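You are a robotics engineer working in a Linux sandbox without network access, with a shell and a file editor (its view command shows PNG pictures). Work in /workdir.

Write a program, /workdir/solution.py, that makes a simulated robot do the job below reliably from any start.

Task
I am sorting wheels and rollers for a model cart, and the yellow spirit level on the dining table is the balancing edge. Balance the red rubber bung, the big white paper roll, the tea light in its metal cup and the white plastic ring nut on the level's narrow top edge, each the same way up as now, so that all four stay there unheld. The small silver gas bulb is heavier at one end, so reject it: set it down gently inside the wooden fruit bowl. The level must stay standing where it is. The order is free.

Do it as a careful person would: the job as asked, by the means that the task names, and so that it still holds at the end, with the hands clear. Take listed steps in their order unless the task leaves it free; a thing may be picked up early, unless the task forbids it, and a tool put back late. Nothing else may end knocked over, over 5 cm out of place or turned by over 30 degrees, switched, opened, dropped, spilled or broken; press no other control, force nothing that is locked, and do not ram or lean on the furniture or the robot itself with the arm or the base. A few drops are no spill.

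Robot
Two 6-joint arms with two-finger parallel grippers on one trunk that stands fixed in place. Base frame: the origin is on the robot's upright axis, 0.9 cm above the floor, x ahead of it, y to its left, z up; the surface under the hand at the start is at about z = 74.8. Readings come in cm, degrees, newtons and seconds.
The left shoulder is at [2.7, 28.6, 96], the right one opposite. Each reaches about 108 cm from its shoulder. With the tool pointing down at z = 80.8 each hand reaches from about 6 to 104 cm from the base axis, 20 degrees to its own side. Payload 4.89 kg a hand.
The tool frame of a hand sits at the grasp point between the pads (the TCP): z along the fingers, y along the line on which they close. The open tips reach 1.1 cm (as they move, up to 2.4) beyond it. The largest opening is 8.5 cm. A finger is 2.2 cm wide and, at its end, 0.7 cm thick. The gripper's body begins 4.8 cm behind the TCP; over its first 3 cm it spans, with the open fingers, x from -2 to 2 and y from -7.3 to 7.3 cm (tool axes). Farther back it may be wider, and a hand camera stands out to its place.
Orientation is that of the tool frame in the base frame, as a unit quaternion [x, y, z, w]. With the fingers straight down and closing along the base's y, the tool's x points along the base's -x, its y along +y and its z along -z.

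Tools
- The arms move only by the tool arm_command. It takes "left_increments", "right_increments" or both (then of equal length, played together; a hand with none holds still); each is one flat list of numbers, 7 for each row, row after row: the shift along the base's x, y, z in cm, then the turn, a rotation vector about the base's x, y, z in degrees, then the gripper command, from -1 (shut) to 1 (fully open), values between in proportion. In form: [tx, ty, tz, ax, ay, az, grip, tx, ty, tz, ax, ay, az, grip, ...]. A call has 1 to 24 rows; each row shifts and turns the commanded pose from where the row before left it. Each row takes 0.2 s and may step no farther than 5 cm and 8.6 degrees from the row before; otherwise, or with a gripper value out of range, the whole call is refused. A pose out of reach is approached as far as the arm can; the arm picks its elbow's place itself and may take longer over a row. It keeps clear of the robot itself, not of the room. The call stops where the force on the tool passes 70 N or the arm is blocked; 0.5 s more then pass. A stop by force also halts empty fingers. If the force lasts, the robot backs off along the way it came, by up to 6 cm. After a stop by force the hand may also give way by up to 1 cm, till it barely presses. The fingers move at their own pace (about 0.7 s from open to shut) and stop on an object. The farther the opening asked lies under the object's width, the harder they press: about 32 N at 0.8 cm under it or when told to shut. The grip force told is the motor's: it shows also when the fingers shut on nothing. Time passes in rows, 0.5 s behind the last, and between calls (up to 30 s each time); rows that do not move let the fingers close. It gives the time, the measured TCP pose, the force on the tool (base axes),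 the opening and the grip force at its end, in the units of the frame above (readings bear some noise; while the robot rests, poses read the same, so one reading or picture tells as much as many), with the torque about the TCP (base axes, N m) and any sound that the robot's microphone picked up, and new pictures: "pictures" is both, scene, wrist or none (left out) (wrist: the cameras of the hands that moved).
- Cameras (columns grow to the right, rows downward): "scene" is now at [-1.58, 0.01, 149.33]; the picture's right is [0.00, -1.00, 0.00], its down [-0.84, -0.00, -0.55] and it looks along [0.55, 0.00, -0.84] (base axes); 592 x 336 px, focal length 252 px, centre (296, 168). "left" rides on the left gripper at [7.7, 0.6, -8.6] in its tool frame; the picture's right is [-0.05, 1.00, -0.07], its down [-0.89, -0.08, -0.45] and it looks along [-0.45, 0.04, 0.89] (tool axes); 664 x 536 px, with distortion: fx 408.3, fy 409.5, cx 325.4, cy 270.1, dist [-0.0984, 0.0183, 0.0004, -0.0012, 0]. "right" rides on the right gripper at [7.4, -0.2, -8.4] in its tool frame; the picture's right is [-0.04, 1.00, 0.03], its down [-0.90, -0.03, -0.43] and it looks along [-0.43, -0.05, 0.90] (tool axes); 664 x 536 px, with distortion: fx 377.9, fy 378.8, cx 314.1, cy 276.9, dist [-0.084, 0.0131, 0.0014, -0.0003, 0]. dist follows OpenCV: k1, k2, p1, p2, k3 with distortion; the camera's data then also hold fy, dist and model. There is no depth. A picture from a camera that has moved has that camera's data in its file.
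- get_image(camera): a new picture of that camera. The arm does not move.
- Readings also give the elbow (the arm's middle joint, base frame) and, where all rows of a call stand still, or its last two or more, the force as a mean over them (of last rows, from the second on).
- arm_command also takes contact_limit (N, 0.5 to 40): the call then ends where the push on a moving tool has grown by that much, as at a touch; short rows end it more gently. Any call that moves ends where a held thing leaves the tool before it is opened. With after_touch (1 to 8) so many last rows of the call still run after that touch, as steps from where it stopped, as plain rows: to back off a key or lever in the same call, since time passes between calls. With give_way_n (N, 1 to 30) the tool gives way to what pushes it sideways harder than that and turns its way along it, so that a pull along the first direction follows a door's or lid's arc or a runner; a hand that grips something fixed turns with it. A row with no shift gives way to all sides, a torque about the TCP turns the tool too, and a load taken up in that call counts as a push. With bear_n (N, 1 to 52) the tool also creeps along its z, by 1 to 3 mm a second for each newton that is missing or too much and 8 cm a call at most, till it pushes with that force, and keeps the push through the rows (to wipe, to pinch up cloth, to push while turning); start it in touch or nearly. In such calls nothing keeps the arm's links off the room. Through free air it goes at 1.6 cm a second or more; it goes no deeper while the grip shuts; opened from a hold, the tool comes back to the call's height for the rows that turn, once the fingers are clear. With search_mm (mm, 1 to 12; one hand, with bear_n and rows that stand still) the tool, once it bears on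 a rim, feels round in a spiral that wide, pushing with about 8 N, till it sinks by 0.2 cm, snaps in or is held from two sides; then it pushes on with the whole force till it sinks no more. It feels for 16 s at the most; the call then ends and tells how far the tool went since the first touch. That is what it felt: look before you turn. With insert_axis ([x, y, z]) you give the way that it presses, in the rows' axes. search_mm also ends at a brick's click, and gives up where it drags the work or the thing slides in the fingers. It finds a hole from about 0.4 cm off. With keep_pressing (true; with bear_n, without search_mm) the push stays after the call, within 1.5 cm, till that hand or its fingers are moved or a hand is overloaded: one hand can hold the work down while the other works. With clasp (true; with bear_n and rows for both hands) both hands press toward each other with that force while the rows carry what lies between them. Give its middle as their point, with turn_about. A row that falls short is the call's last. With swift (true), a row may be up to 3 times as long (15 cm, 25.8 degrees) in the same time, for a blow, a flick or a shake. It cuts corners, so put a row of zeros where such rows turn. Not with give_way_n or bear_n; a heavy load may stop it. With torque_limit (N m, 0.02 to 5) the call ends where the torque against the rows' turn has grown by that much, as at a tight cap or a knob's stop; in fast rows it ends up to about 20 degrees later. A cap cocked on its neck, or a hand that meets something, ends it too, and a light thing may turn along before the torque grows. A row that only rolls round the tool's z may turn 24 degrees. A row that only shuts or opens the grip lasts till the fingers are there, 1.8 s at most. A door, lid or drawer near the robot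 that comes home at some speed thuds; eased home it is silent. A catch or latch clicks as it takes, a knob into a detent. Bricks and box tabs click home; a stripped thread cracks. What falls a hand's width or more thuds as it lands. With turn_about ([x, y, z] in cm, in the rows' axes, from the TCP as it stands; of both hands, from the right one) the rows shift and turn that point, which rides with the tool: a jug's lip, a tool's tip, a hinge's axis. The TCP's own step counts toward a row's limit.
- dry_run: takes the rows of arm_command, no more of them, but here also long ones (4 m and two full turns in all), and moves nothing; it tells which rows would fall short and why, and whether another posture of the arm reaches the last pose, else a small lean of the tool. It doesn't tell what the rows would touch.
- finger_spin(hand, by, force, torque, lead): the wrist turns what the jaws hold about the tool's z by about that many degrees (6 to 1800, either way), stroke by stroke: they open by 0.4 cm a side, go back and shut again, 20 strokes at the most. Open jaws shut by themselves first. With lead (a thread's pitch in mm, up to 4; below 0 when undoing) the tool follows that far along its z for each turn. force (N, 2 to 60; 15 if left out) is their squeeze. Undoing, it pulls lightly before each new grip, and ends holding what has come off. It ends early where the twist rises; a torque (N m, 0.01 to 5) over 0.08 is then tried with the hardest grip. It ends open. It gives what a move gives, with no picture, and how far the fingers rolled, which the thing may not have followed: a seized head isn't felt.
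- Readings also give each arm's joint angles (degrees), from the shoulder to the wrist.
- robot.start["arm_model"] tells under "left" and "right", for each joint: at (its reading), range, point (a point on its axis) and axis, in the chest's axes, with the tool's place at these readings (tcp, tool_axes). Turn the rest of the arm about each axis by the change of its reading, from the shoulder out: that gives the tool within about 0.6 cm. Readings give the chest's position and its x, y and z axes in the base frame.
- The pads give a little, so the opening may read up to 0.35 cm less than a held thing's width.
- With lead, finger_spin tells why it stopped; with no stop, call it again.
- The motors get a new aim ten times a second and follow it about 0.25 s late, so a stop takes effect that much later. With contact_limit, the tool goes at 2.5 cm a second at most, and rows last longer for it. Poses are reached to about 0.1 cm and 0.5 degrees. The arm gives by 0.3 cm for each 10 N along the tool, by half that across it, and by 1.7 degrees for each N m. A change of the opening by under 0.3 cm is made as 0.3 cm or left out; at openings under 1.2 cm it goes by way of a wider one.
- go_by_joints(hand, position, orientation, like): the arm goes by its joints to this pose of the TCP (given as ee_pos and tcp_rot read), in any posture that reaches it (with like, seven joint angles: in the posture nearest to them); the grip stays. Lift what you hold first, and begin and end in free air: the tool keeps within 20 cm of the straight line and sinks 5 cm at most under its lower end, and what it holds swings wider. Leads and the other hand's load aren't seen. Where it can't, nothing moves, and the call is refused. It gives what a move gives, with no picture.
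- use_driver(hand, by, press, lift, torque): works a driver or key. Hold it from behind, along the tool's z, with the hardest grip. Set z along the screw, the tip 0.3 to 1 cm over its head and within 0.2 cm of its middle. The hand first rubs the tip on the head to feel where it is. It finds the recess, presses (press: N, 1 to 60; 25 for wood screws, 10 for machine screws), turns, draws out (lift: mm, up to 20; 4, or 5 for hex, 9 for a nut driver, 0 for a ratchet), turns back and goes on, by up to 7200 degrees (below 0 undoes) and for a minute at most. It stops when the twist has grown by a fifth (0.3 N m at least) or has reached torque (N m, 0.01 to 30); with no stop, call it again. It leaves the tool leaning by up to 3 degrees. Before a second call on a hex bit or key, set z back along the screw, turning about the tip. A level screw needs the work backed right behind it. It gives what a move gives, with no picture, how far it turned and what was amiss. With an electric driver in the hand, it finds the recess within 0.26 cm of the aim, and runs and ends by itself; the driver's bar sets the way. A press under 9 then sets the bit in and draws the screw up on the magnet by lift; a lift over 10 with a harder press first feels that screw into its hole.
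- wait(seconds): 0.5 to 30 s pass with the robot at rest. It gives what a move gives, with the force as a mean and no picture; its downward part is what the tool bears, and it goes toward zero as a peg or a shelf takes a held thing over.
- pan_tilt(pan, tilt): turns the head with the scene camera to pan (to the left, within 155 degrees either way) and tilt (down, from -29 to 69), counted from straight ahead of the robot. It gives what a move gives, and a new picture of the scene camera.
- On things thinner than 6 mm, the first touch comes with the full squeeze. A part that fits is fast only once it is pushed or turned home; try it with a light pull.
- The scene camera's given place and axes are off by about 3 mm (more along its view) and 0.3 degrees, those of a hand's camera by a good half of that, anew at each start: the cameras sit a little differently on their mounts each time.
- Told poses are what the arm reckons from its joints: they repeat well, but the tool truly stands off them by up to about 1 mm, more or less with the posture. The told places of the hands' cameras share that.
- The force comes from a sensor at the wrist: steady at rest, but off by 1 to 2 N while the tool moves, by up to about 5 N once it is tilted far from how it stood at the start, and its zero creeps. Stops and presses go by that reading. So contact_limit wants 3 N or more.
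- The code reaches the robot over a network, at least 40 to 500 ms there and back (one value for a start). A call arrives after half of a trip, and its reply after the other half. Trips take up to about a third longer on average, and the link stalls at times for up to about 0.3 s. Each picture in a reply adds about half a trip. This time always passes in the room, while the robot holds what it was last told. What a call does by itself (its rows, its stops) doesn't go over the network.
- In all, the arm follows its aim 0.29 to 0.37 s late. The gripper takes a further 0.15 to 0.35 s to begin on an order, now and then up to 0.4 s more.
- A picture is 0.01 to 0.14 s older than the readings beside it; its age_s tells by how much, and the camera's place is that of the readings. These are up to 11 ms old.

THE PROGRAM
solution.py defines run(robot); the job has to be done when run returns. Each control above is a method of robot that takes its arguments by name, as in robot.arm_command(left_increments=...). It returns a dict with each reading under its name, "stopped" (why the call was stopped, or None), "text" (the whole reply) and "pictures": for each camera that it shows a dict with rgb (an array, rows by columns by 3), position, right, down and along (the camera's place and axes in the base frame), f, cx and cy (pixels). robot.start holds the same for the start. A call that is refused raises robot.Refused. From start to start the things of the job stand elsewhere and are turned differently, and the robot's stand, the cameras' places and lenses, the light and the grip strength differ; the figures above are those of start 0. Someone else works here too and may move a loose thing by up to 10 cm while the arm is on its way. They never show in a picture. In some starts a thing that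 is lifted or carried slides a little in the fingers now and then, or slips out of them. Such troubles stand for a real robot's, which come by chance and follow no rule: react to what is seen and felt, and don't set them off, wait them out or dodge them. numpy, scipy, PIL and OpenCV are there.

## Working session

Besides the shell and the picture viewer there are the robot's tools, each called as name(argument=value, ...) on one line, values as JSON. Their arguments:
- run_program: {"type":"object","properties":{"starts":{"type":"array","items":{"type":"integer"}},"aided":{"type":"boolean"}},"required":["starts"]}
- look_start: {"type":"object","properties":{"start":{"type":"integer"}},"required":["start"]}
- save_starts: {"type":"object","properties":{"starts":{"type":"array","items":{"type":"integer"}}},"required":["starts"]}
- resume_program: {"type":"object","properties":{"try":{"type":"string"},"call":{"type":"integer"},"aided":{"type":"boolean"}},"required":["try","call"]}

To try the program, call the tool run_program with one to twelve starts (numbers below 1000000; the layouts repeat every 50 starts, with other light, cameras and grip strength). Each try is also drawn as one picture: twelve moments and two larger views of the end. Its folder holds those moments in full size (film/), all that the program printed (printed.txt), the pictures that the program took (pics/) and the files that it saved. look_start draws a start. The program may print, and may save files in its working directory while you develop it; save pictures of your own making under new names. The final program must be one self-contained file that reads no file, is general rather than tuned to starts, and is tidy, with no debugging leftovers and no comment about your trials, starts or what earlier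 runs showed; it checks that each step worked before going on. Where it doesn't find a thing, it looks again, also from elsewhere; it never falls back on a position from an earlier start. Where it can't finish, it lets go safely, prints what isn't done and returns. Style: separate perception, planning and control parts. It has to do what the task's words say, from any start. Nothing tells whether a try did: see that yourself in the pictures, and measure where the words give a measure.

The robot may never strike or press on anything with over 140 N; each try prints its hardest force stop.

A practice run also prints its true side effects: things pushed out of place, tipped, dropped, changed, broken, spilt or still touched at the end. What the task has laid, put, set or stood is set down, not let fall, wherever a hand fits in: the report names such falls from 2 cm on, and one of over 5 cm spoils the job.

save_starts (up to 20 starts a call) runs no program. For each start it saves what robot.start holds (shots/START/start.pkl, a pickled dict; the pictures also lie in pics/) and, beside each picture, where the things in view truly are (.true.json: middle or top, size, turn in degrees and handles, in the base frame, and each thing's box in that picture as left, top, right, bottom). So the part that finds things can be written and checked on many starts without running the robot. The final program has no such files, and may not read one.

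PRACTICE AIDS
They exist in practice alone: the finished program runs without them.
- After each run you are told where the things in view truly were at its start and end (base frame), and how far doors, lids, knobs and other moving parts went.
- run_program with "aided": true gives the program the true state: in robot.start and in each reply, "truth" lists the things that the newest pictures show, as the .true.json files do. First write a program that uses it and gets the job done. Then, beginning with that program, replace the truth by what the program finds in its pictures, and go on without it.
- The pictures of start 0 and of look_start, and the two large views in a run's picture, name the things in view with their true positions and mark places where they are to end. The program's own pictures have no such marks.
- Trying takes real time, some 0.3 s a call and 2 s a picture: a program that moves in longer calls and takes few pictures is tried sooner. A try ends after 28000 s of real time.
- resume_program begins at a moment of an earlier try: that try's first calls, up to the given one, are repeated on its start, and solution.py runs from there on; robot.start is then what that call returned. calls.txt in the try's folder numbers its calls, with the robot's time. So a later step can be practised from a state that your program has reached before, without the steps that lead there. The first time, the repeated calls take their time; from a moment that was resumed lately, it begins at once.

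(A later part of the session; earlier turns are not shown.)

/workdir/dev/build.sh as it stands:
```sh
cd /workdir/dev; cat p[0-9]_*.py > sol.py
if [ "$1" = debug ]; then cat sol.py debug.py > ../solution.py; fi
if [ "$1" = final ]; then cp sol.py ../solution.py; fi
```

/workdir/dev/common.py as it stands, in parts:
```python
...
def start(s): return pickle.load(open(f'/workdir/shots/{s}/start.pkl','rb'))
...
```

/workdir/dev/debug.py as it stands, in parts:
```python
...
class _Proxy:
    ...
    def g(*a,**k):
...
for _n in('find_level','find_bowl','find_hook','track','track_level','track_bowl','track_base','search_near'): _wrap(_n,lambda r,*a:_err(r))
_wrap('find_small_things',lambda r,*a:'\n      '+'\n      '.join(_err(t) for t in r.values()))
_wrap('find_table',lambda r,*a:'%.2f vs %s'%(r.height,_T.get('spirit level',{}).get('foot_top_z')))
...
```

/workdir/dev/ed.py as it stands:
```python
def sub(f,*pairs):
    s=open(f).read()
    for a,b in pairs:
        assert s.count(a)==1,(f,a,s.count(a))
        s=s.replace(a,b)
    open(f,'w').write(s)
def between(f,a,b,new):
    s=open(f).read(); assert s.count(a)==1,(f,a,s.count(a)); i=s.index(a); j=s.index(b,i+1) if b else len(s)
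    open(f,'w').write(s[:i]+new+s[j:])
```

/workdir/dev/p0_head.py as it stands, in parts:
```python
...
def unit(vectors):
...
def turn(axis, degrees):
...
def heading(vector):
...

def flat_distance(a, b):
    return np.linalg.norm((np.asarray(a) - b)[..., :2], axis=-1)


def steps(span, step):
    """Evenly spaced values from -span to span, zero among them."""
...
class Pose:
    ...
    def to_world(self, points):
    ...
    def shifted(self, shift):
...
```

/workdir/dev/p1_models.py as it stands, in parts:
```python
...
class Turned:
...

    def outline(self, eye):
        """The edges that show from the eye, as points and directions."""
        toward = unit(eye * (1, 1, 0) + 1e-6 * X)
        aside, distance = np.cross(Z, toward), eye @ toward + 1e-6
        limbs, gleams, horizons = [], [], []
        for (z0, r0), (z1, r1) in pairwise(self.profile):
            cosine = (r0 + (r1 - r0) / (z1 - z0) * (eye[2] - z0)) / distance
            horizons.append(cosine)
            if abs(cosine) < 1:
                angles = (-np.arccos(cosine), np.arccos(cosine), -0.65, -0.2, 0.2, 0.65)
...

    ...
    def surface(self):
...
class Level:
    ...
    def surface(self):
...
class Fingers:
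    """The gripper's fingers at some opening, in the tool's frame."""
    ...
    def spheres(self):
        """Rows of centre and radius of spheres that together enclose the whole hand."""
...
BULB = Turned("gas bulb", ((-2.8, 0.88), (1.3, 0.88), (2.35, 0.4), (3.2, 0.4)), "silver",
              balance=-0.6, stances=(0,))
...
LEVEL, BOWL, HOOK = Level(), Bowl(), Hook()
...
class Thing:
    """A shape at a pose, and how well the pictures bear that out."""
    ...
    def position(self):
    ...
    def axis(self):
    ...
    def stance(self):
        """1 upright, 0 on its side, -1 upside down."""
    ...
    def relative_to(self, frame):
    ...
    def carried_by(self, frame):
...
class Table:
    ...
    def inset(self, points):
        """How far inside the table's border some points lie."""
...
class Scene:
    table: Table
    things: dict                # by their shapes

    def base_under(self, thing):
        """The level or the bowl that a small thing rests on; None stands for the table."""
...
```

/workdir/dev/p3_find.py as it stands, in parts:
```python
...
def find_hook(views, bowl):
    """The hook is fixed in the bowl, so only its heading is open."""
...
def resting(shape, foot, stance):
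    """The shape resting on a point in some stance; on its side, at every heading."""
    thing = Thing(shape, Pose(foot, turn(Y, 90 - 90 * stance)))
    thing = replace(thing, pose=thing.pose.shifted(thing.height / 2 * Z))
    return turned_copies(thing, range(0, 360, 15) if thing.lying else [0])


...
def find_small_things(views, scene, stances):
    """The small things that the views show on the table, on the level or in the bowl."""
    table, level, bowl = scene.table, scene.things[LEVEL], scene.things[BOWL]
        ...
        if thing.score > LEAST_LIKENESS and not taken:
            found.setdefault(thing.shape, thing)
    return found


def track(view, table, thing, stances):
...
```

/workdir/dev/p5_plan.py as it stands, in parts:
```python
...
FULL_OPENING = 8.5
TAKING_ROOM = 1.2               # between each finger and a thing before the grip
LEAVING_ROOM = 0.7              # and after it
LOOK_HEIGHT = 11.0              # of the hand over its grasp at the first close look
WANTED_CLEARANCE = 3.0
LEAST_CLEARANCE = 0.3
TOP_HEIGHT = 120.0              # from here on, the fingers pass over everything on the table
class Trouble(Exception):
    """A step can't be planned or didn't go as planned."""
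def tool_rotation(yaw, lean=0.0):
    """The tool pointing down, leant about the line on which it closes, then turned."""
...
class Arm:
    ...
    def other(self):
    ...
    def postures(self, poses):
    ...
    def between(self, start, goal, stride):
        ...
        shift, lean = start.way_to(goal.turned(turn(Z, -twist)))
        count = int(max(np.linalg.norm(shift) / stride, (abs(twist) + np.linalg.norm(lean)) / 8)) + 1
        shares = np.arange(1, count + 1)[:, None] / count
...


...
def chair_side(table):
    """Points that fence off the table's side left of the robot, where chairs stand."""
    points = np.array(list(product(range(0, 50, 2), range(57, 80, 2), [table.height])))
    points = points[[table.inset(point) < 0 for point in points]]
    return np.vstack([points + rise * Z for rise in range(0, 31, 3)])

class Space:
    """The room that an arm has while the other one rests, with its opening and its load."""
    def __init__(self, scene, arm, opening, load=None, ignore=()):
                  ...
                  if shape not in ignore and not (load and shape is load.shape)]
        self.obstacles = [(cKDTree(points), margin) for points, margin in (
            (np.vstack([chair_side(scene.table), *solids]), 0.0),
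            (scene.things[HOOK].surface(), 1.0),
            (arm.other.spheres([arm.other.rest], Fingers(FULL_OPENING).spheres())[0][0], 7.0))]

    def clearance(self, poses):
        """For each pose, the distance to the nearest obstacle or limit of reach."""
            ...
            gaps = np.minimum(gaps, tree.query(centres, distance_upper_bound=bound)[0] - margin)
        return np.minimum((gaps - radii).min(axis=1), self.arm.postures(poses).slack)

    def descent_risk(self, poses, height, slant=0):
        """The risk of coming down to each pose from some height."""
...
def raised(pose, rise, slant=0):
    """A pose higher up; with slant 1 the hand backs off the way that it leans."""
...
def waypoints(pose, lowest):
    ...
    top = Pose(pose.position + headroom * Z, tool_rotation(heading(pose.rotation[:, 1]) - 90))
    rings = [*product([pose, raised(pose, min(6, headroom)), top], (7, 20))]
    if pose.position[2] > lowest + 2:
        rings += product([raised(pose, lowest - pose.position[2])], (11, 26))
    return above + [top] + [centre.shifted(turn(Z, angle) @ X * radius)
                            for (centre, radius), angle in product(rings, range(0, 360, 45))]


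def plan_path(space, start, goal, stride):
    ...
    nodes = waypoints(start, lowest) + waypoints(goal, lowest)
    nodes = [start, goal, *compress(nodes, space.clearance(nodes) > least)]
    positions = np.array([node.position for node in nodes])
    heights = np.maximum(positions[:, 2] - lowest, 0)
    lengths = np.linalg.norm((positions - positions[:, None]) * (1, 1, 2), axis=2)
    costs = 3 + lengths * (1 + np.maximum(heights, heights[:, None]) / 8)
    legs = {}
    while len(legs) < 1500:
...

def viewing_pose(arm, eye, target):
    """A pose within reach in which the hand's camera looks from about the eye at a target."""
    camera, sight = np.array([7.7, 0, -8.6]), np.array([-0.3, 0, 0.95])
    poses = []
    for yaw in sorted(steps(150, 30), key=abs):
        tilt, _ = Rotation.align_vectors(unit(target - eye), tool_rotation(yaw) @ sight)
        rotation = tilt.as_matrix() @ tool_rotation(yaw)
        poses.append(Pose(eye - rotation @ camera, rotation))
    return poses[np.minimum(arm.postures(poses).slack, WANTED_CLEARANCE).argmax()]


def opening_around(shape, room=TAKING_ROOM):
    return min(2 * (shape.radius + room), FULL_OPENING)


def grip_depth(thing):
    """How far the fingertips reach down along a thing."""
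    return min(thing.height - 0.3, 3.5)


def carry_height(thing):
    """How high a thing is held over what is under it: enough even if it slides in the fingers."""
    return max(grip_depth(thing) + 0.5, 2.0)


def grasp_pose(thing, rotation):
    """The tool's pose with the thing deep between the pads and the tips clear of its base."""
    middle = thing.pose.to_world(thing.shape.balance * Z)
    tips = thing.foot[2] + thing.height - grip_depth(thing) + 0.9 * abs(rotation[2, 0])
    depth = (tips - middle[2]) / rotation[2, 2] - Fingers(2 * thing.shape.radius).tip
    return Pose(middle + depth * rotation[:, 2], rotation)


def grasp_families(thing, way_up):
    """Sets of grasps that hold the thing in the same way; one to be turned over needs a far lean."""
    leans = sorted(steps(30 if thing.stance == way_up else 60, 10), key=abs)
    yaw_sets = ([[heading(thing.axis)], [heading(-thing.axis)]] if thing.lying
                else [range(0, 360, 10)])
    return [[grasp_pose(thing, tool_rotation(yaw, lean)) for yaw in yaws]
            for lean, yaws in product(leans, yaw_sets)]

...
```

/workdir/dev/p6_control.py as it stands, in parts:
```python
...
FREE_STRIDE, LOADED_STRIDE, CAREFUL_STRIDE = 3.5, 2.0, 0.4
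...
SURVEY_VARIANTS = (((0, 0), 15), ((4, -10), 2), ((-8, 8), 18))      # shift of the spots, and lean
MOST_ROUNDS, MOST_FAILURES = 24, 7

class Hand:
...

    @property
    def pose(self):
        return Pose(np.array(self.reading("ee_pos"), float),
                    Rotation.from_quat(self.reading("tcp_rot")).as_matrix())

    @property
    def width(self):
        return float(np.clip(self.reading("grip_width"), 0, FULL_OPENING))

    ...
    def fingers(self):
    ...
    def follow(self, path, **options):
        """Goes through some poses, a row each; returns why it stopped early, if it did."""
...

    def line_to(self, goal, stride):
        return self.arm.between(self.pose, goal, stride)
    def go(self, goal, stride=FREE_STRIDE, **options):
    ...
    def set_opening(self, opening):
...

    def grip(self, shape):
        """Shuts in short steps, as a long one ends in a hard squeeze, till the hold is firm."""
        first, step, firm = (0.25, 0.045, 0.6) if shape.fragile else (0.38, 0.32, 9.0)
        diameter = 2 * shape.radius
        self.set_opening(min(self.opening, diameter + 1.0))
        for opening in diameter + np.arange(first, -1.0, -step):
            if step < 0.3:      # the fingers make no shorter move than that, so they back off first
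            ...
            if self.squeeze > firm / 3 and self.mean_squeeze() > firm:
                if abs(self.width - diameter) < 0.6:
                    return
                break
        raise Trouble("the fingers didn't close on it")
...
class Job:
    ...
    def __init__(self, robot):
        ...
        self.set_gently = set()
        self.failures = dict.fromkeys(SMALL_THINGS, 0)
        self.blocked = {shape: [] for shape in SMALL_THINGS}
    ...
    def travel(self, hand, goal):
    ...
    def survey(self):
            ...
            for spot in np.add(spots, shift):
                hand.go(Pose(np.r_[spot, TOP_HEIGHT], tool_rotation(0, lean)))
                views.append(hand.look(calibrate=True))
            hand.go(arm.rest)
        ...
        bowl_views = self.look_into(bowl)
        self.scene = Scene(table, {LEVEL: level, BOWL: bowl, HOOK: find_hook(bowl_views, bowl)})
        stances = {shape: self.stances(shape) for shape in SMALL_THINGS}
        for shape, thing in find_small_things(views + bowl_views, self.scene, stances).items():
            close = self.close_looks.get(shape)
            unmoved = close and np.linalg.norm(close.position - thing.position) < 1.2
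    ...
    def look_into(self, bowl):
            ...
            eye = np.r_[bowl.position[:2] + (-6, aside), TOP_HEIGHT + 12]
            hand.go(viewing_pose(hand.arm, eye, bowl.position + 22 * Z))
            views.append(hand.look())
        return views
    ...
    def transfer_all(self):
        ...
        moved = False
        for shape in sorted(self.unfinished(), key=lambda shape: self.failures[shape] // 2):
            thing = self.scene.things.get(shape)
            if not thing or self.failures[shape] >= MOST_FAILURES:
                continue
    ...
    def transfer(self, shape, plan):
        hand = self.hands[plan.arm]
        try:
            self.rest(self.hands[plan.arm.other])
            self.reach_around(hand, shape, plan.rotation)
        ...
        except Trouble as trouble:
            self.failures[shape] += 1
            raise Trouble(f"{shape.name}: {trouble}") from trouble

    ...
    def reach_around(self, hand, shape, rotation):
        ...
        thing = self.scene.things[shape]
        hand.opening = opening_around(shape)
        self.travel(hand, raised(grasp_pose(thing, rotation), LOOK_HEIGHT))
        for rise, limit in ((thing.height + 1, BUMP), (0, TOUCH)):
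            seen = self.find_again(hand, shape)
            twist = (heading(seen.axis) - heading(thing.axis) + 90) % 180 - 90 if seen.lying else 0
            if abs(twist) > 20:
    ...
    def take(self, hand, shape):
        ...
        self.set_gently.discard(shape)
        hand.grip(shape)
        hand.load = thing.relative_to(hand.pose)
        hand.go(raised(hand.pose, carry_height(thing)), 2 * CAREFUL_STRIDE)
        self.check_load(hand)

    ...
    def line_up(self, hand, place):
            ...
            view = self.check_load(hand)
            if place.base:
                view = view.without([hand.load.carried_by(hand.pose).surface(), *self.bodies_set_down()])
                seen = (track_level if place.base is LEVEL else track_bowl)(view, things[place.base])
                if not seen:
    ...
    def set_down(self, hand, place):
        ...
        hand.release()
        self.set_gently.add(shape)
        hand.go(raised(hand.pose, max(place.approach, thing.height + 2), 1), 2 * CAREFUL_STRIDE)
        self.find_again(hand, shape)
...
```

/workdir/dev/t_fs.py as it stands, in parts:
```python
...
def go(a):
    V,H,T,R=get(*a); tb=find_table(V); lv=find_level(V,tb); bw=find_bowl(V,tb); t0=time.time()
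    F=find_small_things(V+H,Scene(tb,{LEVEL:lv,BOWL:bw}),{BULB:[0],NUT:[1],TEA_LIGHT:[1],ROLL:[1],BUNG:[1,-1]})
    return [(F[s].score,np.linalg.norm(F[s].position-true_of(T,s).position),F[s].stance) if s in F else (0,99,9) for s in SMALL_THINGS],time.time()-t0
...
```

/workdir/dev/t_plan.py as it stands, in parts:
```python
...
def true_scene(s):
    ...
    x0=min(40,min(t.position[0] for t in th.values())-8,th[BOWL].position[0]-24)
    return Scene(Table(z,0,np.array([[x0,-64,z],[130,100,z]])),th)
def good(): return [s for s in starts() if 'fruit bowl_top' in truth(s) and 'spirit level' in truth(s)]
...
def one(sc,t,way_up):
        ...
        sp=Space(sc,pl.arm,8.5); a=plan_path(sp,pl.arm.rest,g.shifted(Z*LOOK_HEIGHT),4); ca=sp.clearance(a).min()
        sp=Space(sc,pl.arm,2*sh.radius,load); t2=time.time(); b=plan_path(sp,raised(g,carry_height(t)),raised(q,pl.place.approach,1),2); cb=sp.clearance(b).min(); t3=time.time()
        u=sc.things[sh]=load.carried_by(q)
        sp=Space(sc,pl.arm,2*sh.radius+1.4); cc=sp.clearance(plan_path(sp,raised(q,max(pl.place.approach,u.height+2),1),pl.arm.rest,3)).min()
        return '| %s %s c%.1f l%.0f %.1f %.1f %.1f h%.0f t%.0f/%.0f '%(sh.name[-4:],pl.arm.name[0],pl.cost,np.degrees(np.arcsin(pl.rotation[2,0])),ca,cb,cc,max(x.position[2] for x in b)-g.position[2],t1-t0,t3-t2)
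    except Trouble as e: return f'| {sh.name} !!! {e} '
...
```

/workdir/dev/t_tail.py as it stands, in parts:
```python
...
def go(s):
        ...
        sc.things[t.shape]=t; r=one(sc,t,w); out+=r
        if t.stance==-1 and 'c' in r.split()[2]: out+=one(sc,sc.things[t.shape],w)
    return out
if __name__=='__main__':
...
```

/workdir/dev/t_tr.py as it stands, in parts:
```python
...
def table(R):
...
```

```bash
cd /workdir/dev; mkdir -p old/v3 && cp p[0-9]_*.py old/v3/; python3 - <<'E'
from ed import *
sub('p0_head.py',('''def flat_distance(a, b):''','''def wrapped(angle, period=360):
    return (angle + period / 2) % period - period / 2


def flat_distance(a, b):'''))
sub('p1_models.py',('''    def outline(self, eye):
        """The edges that show''','''    def tilt(self, stance):
        """The angle between its axis and the vertical as it rests in a stance."""
        (z0, r0), (z1, r1) = self.profile[:2]
        return 90 - (90 * stance or np.degrees(np.arctan2(r1 - r0, z1 - z0)))

    def outline(self, eye):
        """The edges that show'''),
('''    @property
    def height(self):
        return 2 * self.shape.radius if self.lying else self.shape.length

    @property
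    def foot(self):
        return self.position - self.height / 2 * Z
''','''    def extent(self, direction):
        """How far a round thing reaches from its middle in a direction."""
        along, across = self.axis @ direction, np.linalg.norm(np.cross(self.axis, direction))
        return max(z * along + radius * across for z, radius in self.shape.profile)

    def width(self, direction):
        return self.extent(direction) + self.extent(-direction)

    @property
    def height(self):
        return self.width(Z)

    @property
    def foot(self):
        return self.position - self.extent(-Z) * Z
'''),
('''    things: dict                # by their shapes
''','''    things: dict                # by their shapes
    clutter: list               # spots of the table where there may be something else
'''))
sub('p3_find.py',('''    thing = Thing(shape, Pose(foot, turn(Y, 90 - 90 * stance)))
    thing = replace(thing, pose=thing.pose.shifted(thing.height / 2 * Z))
''','''    thing = Thing(shape, Pose(foot, turn(Y, shape.tilt(stance))))
    thing = replace(thing, pose=thing.pose.shifted(foot - thing.foot))
'''),
('''    """The small things that the views show on the table, on the level or in the bowl."""''','''    """The small things on the table, on the level or in the bowl, and the spots left unexplained."""'''),
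('''            found.setdefault(thing.shape, thing)
    return found
''','''            found.setdefault(thing.shape, thing)
    known = np.vstack([thing.surface() for thing in (level, bowl, *found.values())])
    return found, [spot for _, spot in on_table if flat_distance(known, spot).min() > 2.5]
'''))
sub('p5_plan.py',('''LOOK_HEIGHT = 11.0 ''','''CARRY_HEIGHT = 1.2              # from so low, a thing that slips out can't tip over
LOOK_HEIGHT = 11.0 '''),
('''        self.obstacles = [(cKDTree(points), margin) for points, margin in (
            (np.vstack([chair_side(scene.table), *solids]), 0.0),
            (scene.things[HOOK].surface(), 1.0),
            (arm.other.spheres([arm.other.rest], Fingers(FULL_OPENING).spheres())[0][0], 7.0))]
''','''        other_arm, _ = arm.other.spheres([arm.other.rest], Fingers(FULL_OPENING).spheres())
        self.obstacles = [(cKDTree(np.vstack([chair_side(scene.table), *solids])), 0.0),
                          (cKDTree(scene.things[HOOK].surface()), 1.0), (cKDTree(other_arm[0]), 7.0)]
        self.clutter = cKDTree(np.reshape(scene.clutter, (-1, 3)) + 2 * Z)
'''),
('''        return np.minimum((gaps - radii).min(axis=1), self.arm.postures(poses).slack)
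''','''        clutter = self.clutter.query(centres)[0] - 1.5 - radii      # shunned, but it may be a stain
        gaps = np.minimum(gaps - radii, np.maximum(clutter, LEAST_CLEARANCE))
        return np.minimum(gaps.min(axis=1), self.arm.postures(poses).slack)
'''),
('''    points = points[[table.inset(point) < 0 for point in points]]
    return np.vstack([points + rise * Z for rise in range(0, 31, 3)])''','''    return np.vstack([points[table.inset(points) < 0] + rise * Z for rise in range(0, 31, 3)])'''),
('''    rings = [*product([pose, raised(pose, min(6, headroom)), top], (7, 20))]
    if pose.position[2] > lowest + 2:
        rings += product([raised(pose, lowest - pose.position[2])], (11, 26))
    return above + [top] + [centre.shifted(turn(Z, angle) @ X * radius)
                            for (centre, radius), angle in product(rings, range(0, 360, 45))]
''','''    rings = [*product([pose, raised(pose, min(6, headroom)), top], (6, 20))]
    if pose.position[2] > lowest + 2:
        rings += product([raised(pose, lowest - pose.position[2])], (8, 20, 26))
    return above + [top] + [centre.shifted(turn(Z, angle) @ top.rotation[:, 1] * radius)
                            for (centre, radius), angle in product(rings, range(0, 360, 45))]
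'''),
('''    nodes = [start, goal, *compress(nodes, space.clearance(nodes) > least)]''','''    nodes = [start, goal, *compress(nodes, space.clearance(nodes) >= least)]'''),
('''    lengths = np.linalg.norm((positions - positions[:, None]) * (1, 1, 2), axis=2)
    costs = 3 + lengths * (1 + np.maximum(heights, heights[:, None]) / 8)
''','''    yaws = space.arm.postures(nodes).yaw
    lengths = np.maximum(np.linalg.norm(positions - positions[:, None], axis=2),
                         abs(yaws - yaws[:, None]) * stride / TURN_STRIDE)
    costs = 3 + lengths * (1 + np.sqrt(np.maximum(heights, heights[:, None])))
'''),
('np.linalg.norm(lean)) / 8)) + 1','np.linalg.norm(lean)) / TURN_STRIDE)) + 1'),
('WANTED_CLEARANCE = 3.0\n','TURN_STRIDE = 8.0\nWANTED_CLEARANCE = 3.0\n'))
between('p5_plan.py','def viewing_pose',None,'''def viewing_pose(arm, eye, target):
    """A pose in which the hand's camera looks at a target from as near the eye as it can reach."""
    camera, sight = np.array([7.7, 0, -8.6]), np.array([-0.3, 0, 0.95])
    poses = []
    for spot in eye - np.outer(range(0, 40, 2), X):
        tilt, _ = Rotation.align_vectors(unit(target - spot), tool_rotation(0) @ sight)
        rotation = tilt.as_matrix() @ tool_rotation(0)
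        poses.append(Pose(spot - rotation @ camera, rotation))
    return poses[np.minimum(arm.postures(poses).slack, WANTED_CLEARANCE).argmax()]


def opening_around(load, room=TAKING_ROOM):
    return min(load.width(Y) + 2 * room, FULL_OPENING)


def grasp_pose(thing, rotation):
    """The tool's pose with the thing deep between the pads and the tips clear of its base."""
    middle = thing.pose.to_world(thing.shape.balance * Z)
    lowest_tips = thing.foot[2] + 0.3 + 0.9 * abs(rotation[2, 0])
    depth = min((lowest_tips - middle[2]) / rotation[2, 2], 1.25)
    return Pose(middle + (depth - Fingers(thing.width(rotation[:, 1])).tip) * rotation[:, 2], rotation)


def grasp_families(thing, stance):
    """Sets of grasps that hold the thing in the same way; a change of stance needs a far lean."""
    leans = sorted(steps(30 if stance == thing.stance else 60, 10), key=abs)
    if thing.lying:
        yaw_sets = heading(thing.axis) + np.arange(0, 360, 180 if stance else 90)[:, None]
    else:
        yaw_sets = [range(0, 360, 10)]
    return [[grasp_pose(thing, tool_rotation(yaw, lean)) for yaw in yaws]
            for lean, yaws in product(leans, yaw_sets)]


def by_its_ends(load):
    return abs(load.axis[1]) > 0.7


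@dataclass(frozen=True, eq=False)
class Place:
    """A point of the level, the bowl or the table to set a thing on in some stance."""
    base: object
    point: np.ndarray
    yaw: float                  # of the hand
    stance: int
    approach: float             # height from which the thing comes straight down
    penalty: float = 0.0

    def tool_pose(self, scene, load):
        frame = scene.things[self.base].pose if self.base else Pose(np.zeros(3), np.eye(3))
        upright, tilt = np.degrees(np.arctan2(load.axis[0], -load.axis[2])), load.shape.tilt(self.stance)
        lean = 0 if by_its_ends(load) else min(wrapped(upright - tilt), wrapped(upright + tilt), key=abs)
        tool = Pose(np.zeros(3), tool_rotation(heading(frame.rotation[:, 0]) + self.yaw, lean))
        return tool.shifted(frame.to_world(self.point) - load.carried_by(tool).foot)


def final_places(thing):
    """Where a thing may end. It comes in high enough even if it slides down in the fingers.

    Wheels are held across the level, so that the fingers centre them on its edge.
    """
    approach = min(thing.height + 0.3, 4.0)
    if thing.shape is BULB:
        approach += BOWL.rims[0][0] - BOWL.floor + 0.4
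        return [Place(BOWL, turn(Z, angle) @ X * radius + BOWL.floor * Z, yaw, 0, approach)
                for radius, angle, yaw in product((2.2, 4.0), range(0, 360, 30), range(0, 360, 20))]
    return [Place(LEVEL, np.array([end * along, 0, LEVEL.height]), yaw, thing.stance, approach, penalty)
            for along, penalty in ((6.3, 0), (12.2, 1.5), (18.1, 0))
            for end, yaw in product((-1, 1), (0, 180))]


def table_places(scene, thing, stance):
    """Places near a thing, with room all round, to leave it on for a while."""
    others = [other.surface() for shape, other in scene.things.items() if shape is not thing.shape]
    spots = np.array(list(product(range(36, 70, 4), range(-40, 41, 4), [scene.table.height])))
    room = np.minimum(cKDTree(np.vstack(others + scene.clutter)).query(spots)[0], scene.table.inset(spots))
    penalties = np.maximum(12 - room, 0) + flat_distance(spots, thing.position) / 12
    return [Place(None, spots[i], yaw, stance, 2.5, penalties[i])
            for i in np.argsort(penalties)[:12] if room[i] > 5 for yaw in range(0, 360, 30)]


def place_costs(scene, arm, load, places, starts):
    """What it costs to bring the load from each start to each place."""
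    ignore = [LEVEL] if places[0].base is LEVEL else []
    space = Space(scene, arm, opening_around(load, LEAVING_ROOM), load, ignore)
    poses = [place.tool_pose(scene, load) for place in places]
    costs = lean_cost(poses[0]) + np.array([place.penalty for place in places])
    if costs[0] < np.inf:
        costs += space.descent_risk(poses, max(places[0].approach, 4), 1)
    twist = arm.postures(poses).yaw - arm.postures(starts).yaw[:, None]
    way = flat_distance([[start.position] for start in starts], [pose.position for pose in poses])
    return costs + abs(twist) / 300 + way / 50


def lean_cost(pose):
    steepness = -pose.rotation[2, 2]
    return 8 * (1 - steepness) if steepness > 0.45 else np.inf


def grasp_costs(scene, arm, thing, grasps, blocked):
    """What speaks against each grasp: little room, a flat view, a poor hold or an earlier failure."""
    load = thing.relative_to(grasps[0])
    costs = Space(scene, arm, opening_around(load), ignore=[thing.shape]).descent_risk(grasps, LOOK_HEIGHT)
    for rotation in blocked:
        costs += [5 * (grasp.rotation[:, 1] @ rotation[:, 1]) ** 4 for grasp in grasps]
    return costs + lean_cost(grasps[0]) + 10 * min(grasps[0].rotation[2, 0], 0) ** 2 + 8 * by_its_ends(load)


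@dataclass(frozen=True, eq=False)
class Transfer:
    cost: float
    arm: Arm
    rotation: np.ndarray        # of the tool at the grasp
    place: Place


def best_transfer(scene, thing, places, blocked):
    """The arm, grasp and place that leave the most room, or None."""
    best, least = None, np.inf
    for grasps, arm in product(grasp_families(thing, places[0].stance), ARMS):
        costs = grasp_costs(scene, arm, thing, grasps, blocked)
        if costs.min() + 0.5 < least:
            costs = costs[:, None] + place_costs(scene, arm, thing.relative_to(grasps[0]), places, grasps)
            i, j = np.unravel_index(costs.argmin(), costs.shape)
            if costs[i, j] < least:
                best, least = Transfer(costs[i, j], arm, grasps[i].rotation, places[j]), costs[i, j]
    return best


def plan_transfer(scene, thing, way_up, blocked):
    """A thing's next move, or None.

    One that has tipped is first turned back on the table, a quarter turn at a time; one that is
    hemmed in is first brought into the open.
    """
    onward = (final_places(thing) if thing.stance == way_up
              else table_places(scene, thing, way_up if thing.lying else 0))
    plans = (best_transfer(scene, thing, places, blocked)
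             for places in (onward, table_places(scene, thing, thing.stance)) if places)
    return next(filter(None, plans), None)


def plan_parking(scene, arm, tool, load):
    """A place on the table for a held thing, near where it was taken from."""
    places = table_places(scene, scene.things[load.shape], load.carried_by(tool).stance)
    costs = place_costs(scene, arm, load, places, [tool])[0] if places else [np.inf]
    if min(costs) == np.inf:
        raise Trouble("there is no room to put it back")
    return places[np.argmin(costs)]


''')
sub('p6_control.py',('''    def grip(self, shape):''','''    def grip(self, load):'''),
('''if shape.fragile else (0.38, 0.32, 9.0)
        diameter = 2 * shape.radius
        self.set_opening(min(self.opening, diameter + 1.0))
        for opening in diameter + np.arange(first, -1.0, -step):''','''if load.shape.fragile else (0.38, 0.32, 9.0)
        self.set_opening(min(self.opening, load.width(Y) + 1.0))
        for opening in load.width(Y) + np.arange(first, -1.3, -step):'''),
('''                if abs(self.width - diameter) < 0.6:
                    return
''','''                if abs(self.width - load.width(Y)) < 0.7:
                    self.load = load
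                    return
'''),
('''HOOK: find_hook(bowl_views, bowl)})''','''HOOK: find_hook(bowl_views, bowl)}, [])'''),
('''        for shape, thing in find_small_things(views + bowl_views, self.scene, stances).items():
''','''        found, self.scene.clutter[:] = find_small_things(views + bowl_views, self.scene, stances)
        for shape, thing in found.items():
'''),
('''                hand.go(Pose(np.r_[spot, TOP_HEIGHT], tool_rotation(0, lean)))
''','''                hand.follow(hand.line_to(Pose(np.r_[spot, TOP_HEIGHT], tool_rotation(0, lean))))
'''),
('''            hand.go(viewing_pose(hand.arm, eye, bowl.position + 22 * Z))
''','''            hand.follow(hand.line_to(viewing_pose(hand.arm, eye, bowl.position + 22 * Z)))
'''),
('def line_to(self, goal, stride):','def line_to(self, goal, stride=FREE_STRIDE):'),
('''        hand.opening = opening_around(shape)
        self.travel(hand, raised(grasp_pose(thing, rotation), LOOK_HEIGHT))
''','''        grasp = grasp_pose(thing, rotation)
        hand.opening = opening_around(thing.relative_to(grasp))
        self.travel(hand, raised(grasp, LOOK_HEIGHT))
'''),
('(heading(seen.axis) - heading(thing.axis) + 90) % 180 - 90 if','wrapped(heading(seen.axis) - heading(thing.axis), 180) if'),
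('''        hand.grip(shape)
        hand.load = thing.relative_to(hand.pose)
        hand.go(raised(hand.pose, carry_height(thing)), 2 * CAREFUL_STRIDE)
''','''        hand.grip(thing.relative_to(hand.pose))
        hand.go(raised(hand.pose, CARRY_HEIGHT), CAREFUL_STRIDE)
'''),
('''        self.set_gently.add(shape)
''','''        if place.base:
            self.set_gently.add(shape)
'''),
('MOST_ROUNDS, MOST_FAILURES = 24, 7','MOST_ROUNDS, MOST_ATTEMPTS = 24, 9'),
('self.failures = dict','self.attempts = dict'),('self.failures[shape] // 2','self.attempts[shape] // 2'),('self.failures[shape] >= MOST_FAILURES','self.attempts[shape] >= MOST_ATTEMPTS'),
('''            self.failures[shape] += 1
''',''),('''        hand = self.hands[plan.arm]
        try:''','''        hand = self.hands[plan.arm]
        self.attempts[shape] += 1
        try:'''))
sub('debug.py',('for t in r.values()))',"for t in r[0].values())+'\\n      clutter '+' '.join('%.0f,%.0f'%tuple(c[:2]) for c in r[1]))"))
sub('t_plan.py',('[130,100,z]])),th)','[130,100,z]])),th,[])'),('carry_height(t)','CARRY_HEIGHT'),('2*sh.radius,load','load.width(Y),load'),('2*sh.radius+1.4','load.width(Y)+1.4'),
("h%.0f t","h%.0f/%d t"),("-g.position[2],t1","-g.position[2],sum(load.carried_by(x).foot[2]>sc.table.height+2.7 for x in b),t1"),("pl.arm.name[0],pl.cost","pl.arm.name[0]+'E'*int(by_its_ends(load)),pl.cost"))
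sub('t_tail.py',("        if t.stance==-1 and 'c' in r.split()[2]: out+=one(sc,sc.things[t.shape],w)\n","""        for k in range(3):
            if sc.things[t.shape].stance!=w and 'NOPL' not in r and '!!' not in r: r=one(sc,sc.things[t.shape],w); out+=r
"""))
sub('t_fs.py',('BOWL:bw}),','BOWL:bw},[]),'),('BUNG:[1,-1]})','BUNG:[1,-1]})[0]'))
E
sh build.sh debug; time N=12 python3 t_tail.py bulb bulb; time N=38 python3 t_tail.py bung0;  N=0 python3 t_tail.py roll0; N=6 python3 t_tail.py bung-
```

```text
0: r4.3| gas bulb NOPLAN r3.4| gas bulb NOPLAN 
1: r7.2| gas bulb NOPLAN r5.4| gas bulb NOPLAN 
2: r5.0| bulb lE c15.8 l-10 3.0 0.7 5.3 h11/18 t1/1 r6.7| gas bulb NOPLAN 
3: r1.1| bulb lE c19.4 l20 0.6 0.5 5.2 h11/20 t1/1 r7.2| gas bulb NOPLAN 
4: r5.2| bulb lE c18.7 l-20 1.8 0.4 5.7 h11/19 t1/1 r6.0| gas bulb NOPLAN 
5: r6.9| gas bulb NOPLAN r2.4| bulb l c8.7 l10 1.1 1.0 2.6 h12/7 t0/0 
6: r2.6| gas bulb NOPLAN r3.5| gas bulb NOPLAN 
7: r6.7| gas bulb NOPLAN r5.4| gas bulb NOPLAN 
8: r2.0| gas bulb NOPLAN r6.3| gas bulb NOPLAN 
9: r6.8| gas bulb NOPLAN r5.6| gas bulb NOPLAN 
10: r5.6| gas bulb NOPLAN r5.8| gas bulb NOPLAN 
11: r5.9| gas bulb NOPLAN r2.1| gas bulb NOPLAN 
fail 67 of 76
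0:  [63.  2.] a135 d-14| bung r c10.1 l60 6.3 3.0 4.4 h3/0 t1/0 
1:  [64.  0.] a75 d11| bung r c13.4 l-40 3.7 2.6 6.2 h2/0 t1/0 
2:  [45. -3.] a120 d-23| bung r c9.2 l60 3.7 3.3 5.4 h3/0 t1/0 
3:  [42. 13.] a0 d-29| bung r c18.2 l50 9.5 2.3 4.9 h2/0 t1/0 
4:  [67.  7.] a-120 d-6| bung l c10.2 l60 6.9 2.4 3.3 h3/0 t1/0 
5:  [69. -3.] a-15 d-4| bung r c6.0 l10 5.2 1.5 4.4 h2/0 t2/0 | bung r c16.3 l50 13.8 2.5 5.1 h2/0 t1/0 
6:  [75. -5.] a-150 d1| bung l c7.8 l10 4.8 1.0 4.7 h2/0 t1/0 | bung l c9.1 l60 6.6 3.2 5.6 h3/0 t1/0 
7:  [46. -4.] a45 d24| bung l c9.1 l60 12.2 3.4 3.6 h3/0 t1/0 
8:  [ 67. -16.] a-135 d-10| bung l c9.3 l60 4.8 3.3 5.4 h3/0 t1/0 
9:  [60. -1.] a0 d-6| bung r c1.9 l10 3.4 3.1 4.1 h2/0 t2/0 | bung r c11.5 l-40 2.5 2.9 2.7 h2/0 t1/0 
10:  [61. -4.] a0 d-9| bung r c15.6 l-40 1.1 1.3 4.3 h2/0 t1/0 
11:  [46.  2.] a165 d-17| bung r c11.3 l60 2.7 2.0 3.6 h3/0 t1/0 
12:  [70. -1.] a45 d-8| bung r c2.5 l10 2.7 3.4 5.1 h2/0 t2/0 | bung l c10.4 l60 12.2 3.0 4.6 h3/0 t1/0 
13:  [55. 11.] a-60 d-22| bung l c10.0 l60 8.6 3.3 3.6 h3/0 t1/0 
14:  [65.  1.] a0 d-10| bung l c0.5 l-0 13.1 5.6 4.3 h2/0 t1/0 | bung l c0.0 l-0 12.7 6.5 4.3 h2/0 t1/0 | bung l c0.0 l-0 12.7 6.5 4.3 h2/0 t1/0 | bung l c0.0 l-0 12.7 6.5 4.3 h2/0 t1/0 
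15:  [79. 16.] a-30 d2| bung lE c11.7 l10 4.3 1.3 4.9 h3/0 t1/0 | bung l c0.0 l-0 14.4 6.5 4.9 h2/0 t1/0 | bung l c0.0 l-0 14.4 6.5 4.9 h2/0 t1/0 | bung l c0.0 l-0 14.4 6.5 4.9 h2/0 t1/0 
16:  [ 70. -13.] a90 d-6| bung lE c9.7 l-0 4.1 3.2 4.2 h2/0 t1/0 | bung l c8.9 l60 9.2 3.3 3.9 h3/0 t1/0 
17:  [46. 13.] a15 d-23| bung r c10.4 l50 2.7 2.9 3.0 h2/0 t1/0 
18:  [54. 16.] a-15 d-16| bung l c9.8 l60 9.3 1.5 5.1 h3/0 t1/0 
19:  [79. 17.] a150 d9| bung r c19.9 l-40 1.8 0.5 5.4 h2/0 t0/0 
20:  [53. 12.] a75 d-18| bung l c0.1 l-0 13.7 5.8 5.0 h2/0 t1/0 | bung l c0.0 l-0 14.6 6.5 5.0 h2/0 t1/0 | bung l c0.0 l-0 14.6 6.5 5.0 h2/0 t1/0 | bung l c0.0 l-0 14.6 6.5 5.0 h2/0 t1/0 
21:  [ 72. -16.] a105 d-4| bung rE c14.9 l10 7.7 1.6 5.5 h3/0 t1/0 | bung r c10.2 l50 14.3 3.3 5.4 h2/0 t1/0 
22:  [46. -5.] a0 d-24| bung l c0.4 l-0 9.1 5.6 4.2 h2/0 t1/0 | bung l c0.0 l-0 8.7 6.5 4.2 h2/0 t1/0 | bung l c0.0 l-0 8.7 6.5 4.2 h2/0 t1/0 | bung l c0.0 l-0 8.7 6.5 4.2 h2/0 t1/0 
23:  [62. 14.] a30 d-9| bung l c2.1 l-0 6.3 3.4 4.8 h2/0 t2/0 | bung l c0.0 l-0 12.9 6.5 5.1 h2/0 t1/0 | bung l c0.0 l-0 12.9 6.5 5.1 h2/0 t1/0 | bung l c0.0 l-0 12.9 6.5 5.1 h2/0 t1/0 
24:  [59.  9.] a135 d-19| bung r c10.5 l60 4.3 2.3 4.4 h3/0 t1/0 
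25:  [ 50. -12.] a45 d17| bung l c9.0 l60 3.6 3.3 3.9 h3/0 t1/0 
26:  [61. -1.] a-90 d-11| bung r c9.6 l60 8.5 3.5 4.2 h3/0 t1/0 
27:  [60. 10.] a135 d-8| bung r c14.7 l50 5.0 1.2 4.8 h2/0 t1/0 
28:  [ 59. -12.] a105 d14| bung r c8.9 l60 9.5 3.4 5.5 h3/0 t1/0 
29:  [ 50. -21.] a-165 d15| bung l c11.8 l60 0.7 1.0 5.2 h3/0 t1/0 
30:  [47.  6.] a75 d-24| bung l c10.8 l50 2.1 3.3 4.3 h2/0 t1/0 
31:  [63. 13.] a-45 d5| bung r c8.9 l20 7.4 2.5 4.3 h2/0 t1/0 | bung l c8.9 l60 4.0 3.4 4.5 h3/0 t1/0 
32:  [56.  4.] a-135 d-14| bung l c9.1 l60 6.4 2.7 5.0 h3/0 t1/0 
33:  [61. -1.] a180 d8| bung r c13.5 l50 2.8 1.0 3.6 h2/0 t1/0 
34:  [48.  5.] a30 d-28| bung r c9.5 l60 1.1 3.5 5.0 h3/0 t1/0 
35:  [57. -6.] a0 d-20| bung r c9.9 l60 4.7 2.4 5.1 h3/0 t1/0 
36:  [62. -1.] a-30 d4| bung l c1.0 l-0 3.0 2.7 2.2 h2/0 t1/0 | bung r c8.9 l60 1.3 3.4 4.0 h3/0 t1/0 
37:  [ 64. -21.] a90 d-5| bung lE c10.6 l10 5.5 3.4 4.3 h3/0 t1/0 | bung l c8.9 l60 10.0 3.4 3.9 h3/0 t1/0 
fail 0 of 38
fail 0 of 38
0:  [63.  2.] a0 d-14| bung r c5.6 l50 7.2 3.7 5.3 h3/0 t1/0 | bung r c8.9 l60 2.9 3.5 4.4 h3/0 t1/0 
1:  [64.  0.] a0 d11| bung l c6.6 l50 6.8 1.7 4.6 h3/0 t1/0 | bung r c8.9 l60 1.5 1.9 5.8 h3/0 t1/0 
2:  [45. -3.] a0 d-23| bung r c4.5 l50 5.4 4.2 6.8 h3/0 t2/0 | bung r c8.9 l60 4.9 3.4 5.5 h3/0 t1/0 
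3:  [42. 13.] a0 d-29| bung l c6.1 l50 13.5 3.7 6.1 h3/0 t2/0 | bung l c9.0 l60 2.1 3.5 5.1 h3/0 t1/0 
4:  [67.  7.] a0 d-6| bung r c5.2 l50 6.8 3.4 5.8 h3/0 t1/0 | bung r c8.9 l60 5.0 3.4 5.6 h3/0 t1/0 
5:  [69. -3.] a0 d-4| bung r c12.4 l40 4.2 1.1 3.4 h3/0 t1/0 | bung r c8.9 l60 7.2 3.1 4.3 h3/0 t1/0 
fail 0 of 38
real	0m27.423s
user	0m52.142s
sys	0m0.239s

real	0m39.650s
user	1m13.688s
sys	0m0.660s
```

```bash
cd /workdir/dev; ls -la; wc -l p[0-9]_*.py debug.py; cat build.sh
```

```text
total 304
drwxr-xr-x 4 agent agent  4096 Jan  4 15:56 .
drwxr-xr-x 7 agent agent  4096 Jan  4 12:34 ..
-rw-r--r-- 1 agent agent  1358 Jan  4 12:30 base_explore.py
-rw-r--r-- 1 agent agent   164 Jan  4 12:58 build.sh
drwxr-xr-x 2 agent agent  4096 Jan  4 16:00 cache
-rw-r--r-- 1 agent agent   433 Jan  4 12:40 chair.py
-rw-r--r-- 1 agent agent  2270 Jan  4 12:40 common.py
-rw-r--r-- 1 agent agent  4044 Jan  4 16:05 debug.py
-rw-r--r-- 1 agent agent   330 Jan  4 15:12 ed.py
-rw-r--r-- 1 agent agent  1537 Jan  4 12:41 fg.py
-rw-r--r-- 1 agent agent  1163 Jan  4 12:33 geo.py
-rw-r--r-- 1 agent agent   577 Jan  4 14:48 grips.py
-rw-r--r-- 1 agent agent  1742 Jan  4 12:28 lay.py
-rw-r--r-- 1 agent agent   269 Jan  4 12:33 mont.py
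drwxr-xr-x 4 agent agent  4096 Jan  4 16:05 old
-rw-r--r-- 1 agent agent  3643 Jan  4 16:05 p0_head.py
-rw-r--r-- 1 agent agent 11281 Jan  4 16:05 p1_models.py
-rw-r--r-- 1 agent agent  8821 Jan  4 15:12 p2_core.py
-rw-r--r-- 1 agent agent 11461 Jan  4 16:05 p3_find.py
-rw-r--r-- 1 agent agent 16900 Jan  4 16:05 p5_plan.py
-rw-r--r-- 1 agent agent 16198 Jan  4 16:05 p6_control.py
-rw-r--r-- 1 agent agent  3197 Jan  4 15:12 rl.py
-rw-r--r-- 1 agent agent   699 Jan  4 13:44 show.py
-rw-r--r-- 1 agent agent   714 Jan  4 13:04 showlog.py
-rw-r--r-- 1 agent agent  1553 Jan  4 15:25 slips.py
-rw-r--r-- 1 agent agent 68304 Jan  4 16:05 sol.py
-rw-r--r-- 1 agent agent  1577 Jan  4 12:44 t_bowl.py
-rw-r--r-- 1 agent agent  3249 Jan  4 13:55 t_bulb.py
-rw-r--r-- 1 agent agent  2861 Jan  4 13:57 t_bulb2.py
-rw-r--r-- 1 agent agent   441 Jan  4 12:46 t_bulbpics.py
-rw-r--r-- 1 agent agent  2573 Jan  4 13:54 t_close.py
-rw-r--r-- 1 agent agent  1503 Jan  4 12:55 t_diag.py
-rw-r--r-- 1 agent agent   914 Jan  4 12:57 t_diag2.py
-rw-r--r-- 1 agent agent   889 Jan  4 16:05 t_fs.py
-rw-r--r-- 1 agent agent  1060 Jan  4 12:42 t_height.py
-rw-r--r-- 1 agent agent  2115 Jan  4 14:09 t_id.py
-rw-r--r-- 1 agent agent   879 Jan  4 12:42 t_pad.py
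-rw-r--r-- 1 agent agent  1577 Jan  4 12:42 t_pad2.py
-rw-r--r-- 1 agent agent  2383 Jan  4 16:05 t_plan.py
-rw-r--r-- 1 agent agent   958 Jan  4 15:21 t_rep.py
-rw-r--r-- 1 agent agent   805 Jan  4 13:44 t_slide.py
-rw-r--r-- 1 agent agent  2078 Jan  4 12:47 t_survey.py
-rw-r--r-- 1 agent agent  1877 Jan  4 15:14 t_sv.py
-rw-r--r-- 1 agent agent  1696 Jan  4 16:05 t_tail.py
-rw-r--r-- 1 agent agent  1172 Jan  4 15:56 t_tex.py
-rw-r--r-- 1 agent agent  3694 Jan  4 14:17 t_tr.py
-rw-r--r-- 1 agent agent   786 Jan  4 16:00 z.py
  110 p0_head.py
  271 p1_models.py
  197 p2_core.py
  233 p3_find.py
  345 p5_plan.py
  352 p6_control.py
   68 debug.py
 1576 total
cd /workdir/dev; cat p[0-9]_*.py > sol.py
if [ "$1" = debug ]; then cat sol.py debug.py > ../solution.py; fi
if [ "$1" = final ]; then cp sol.py ../solution.py; fi
```

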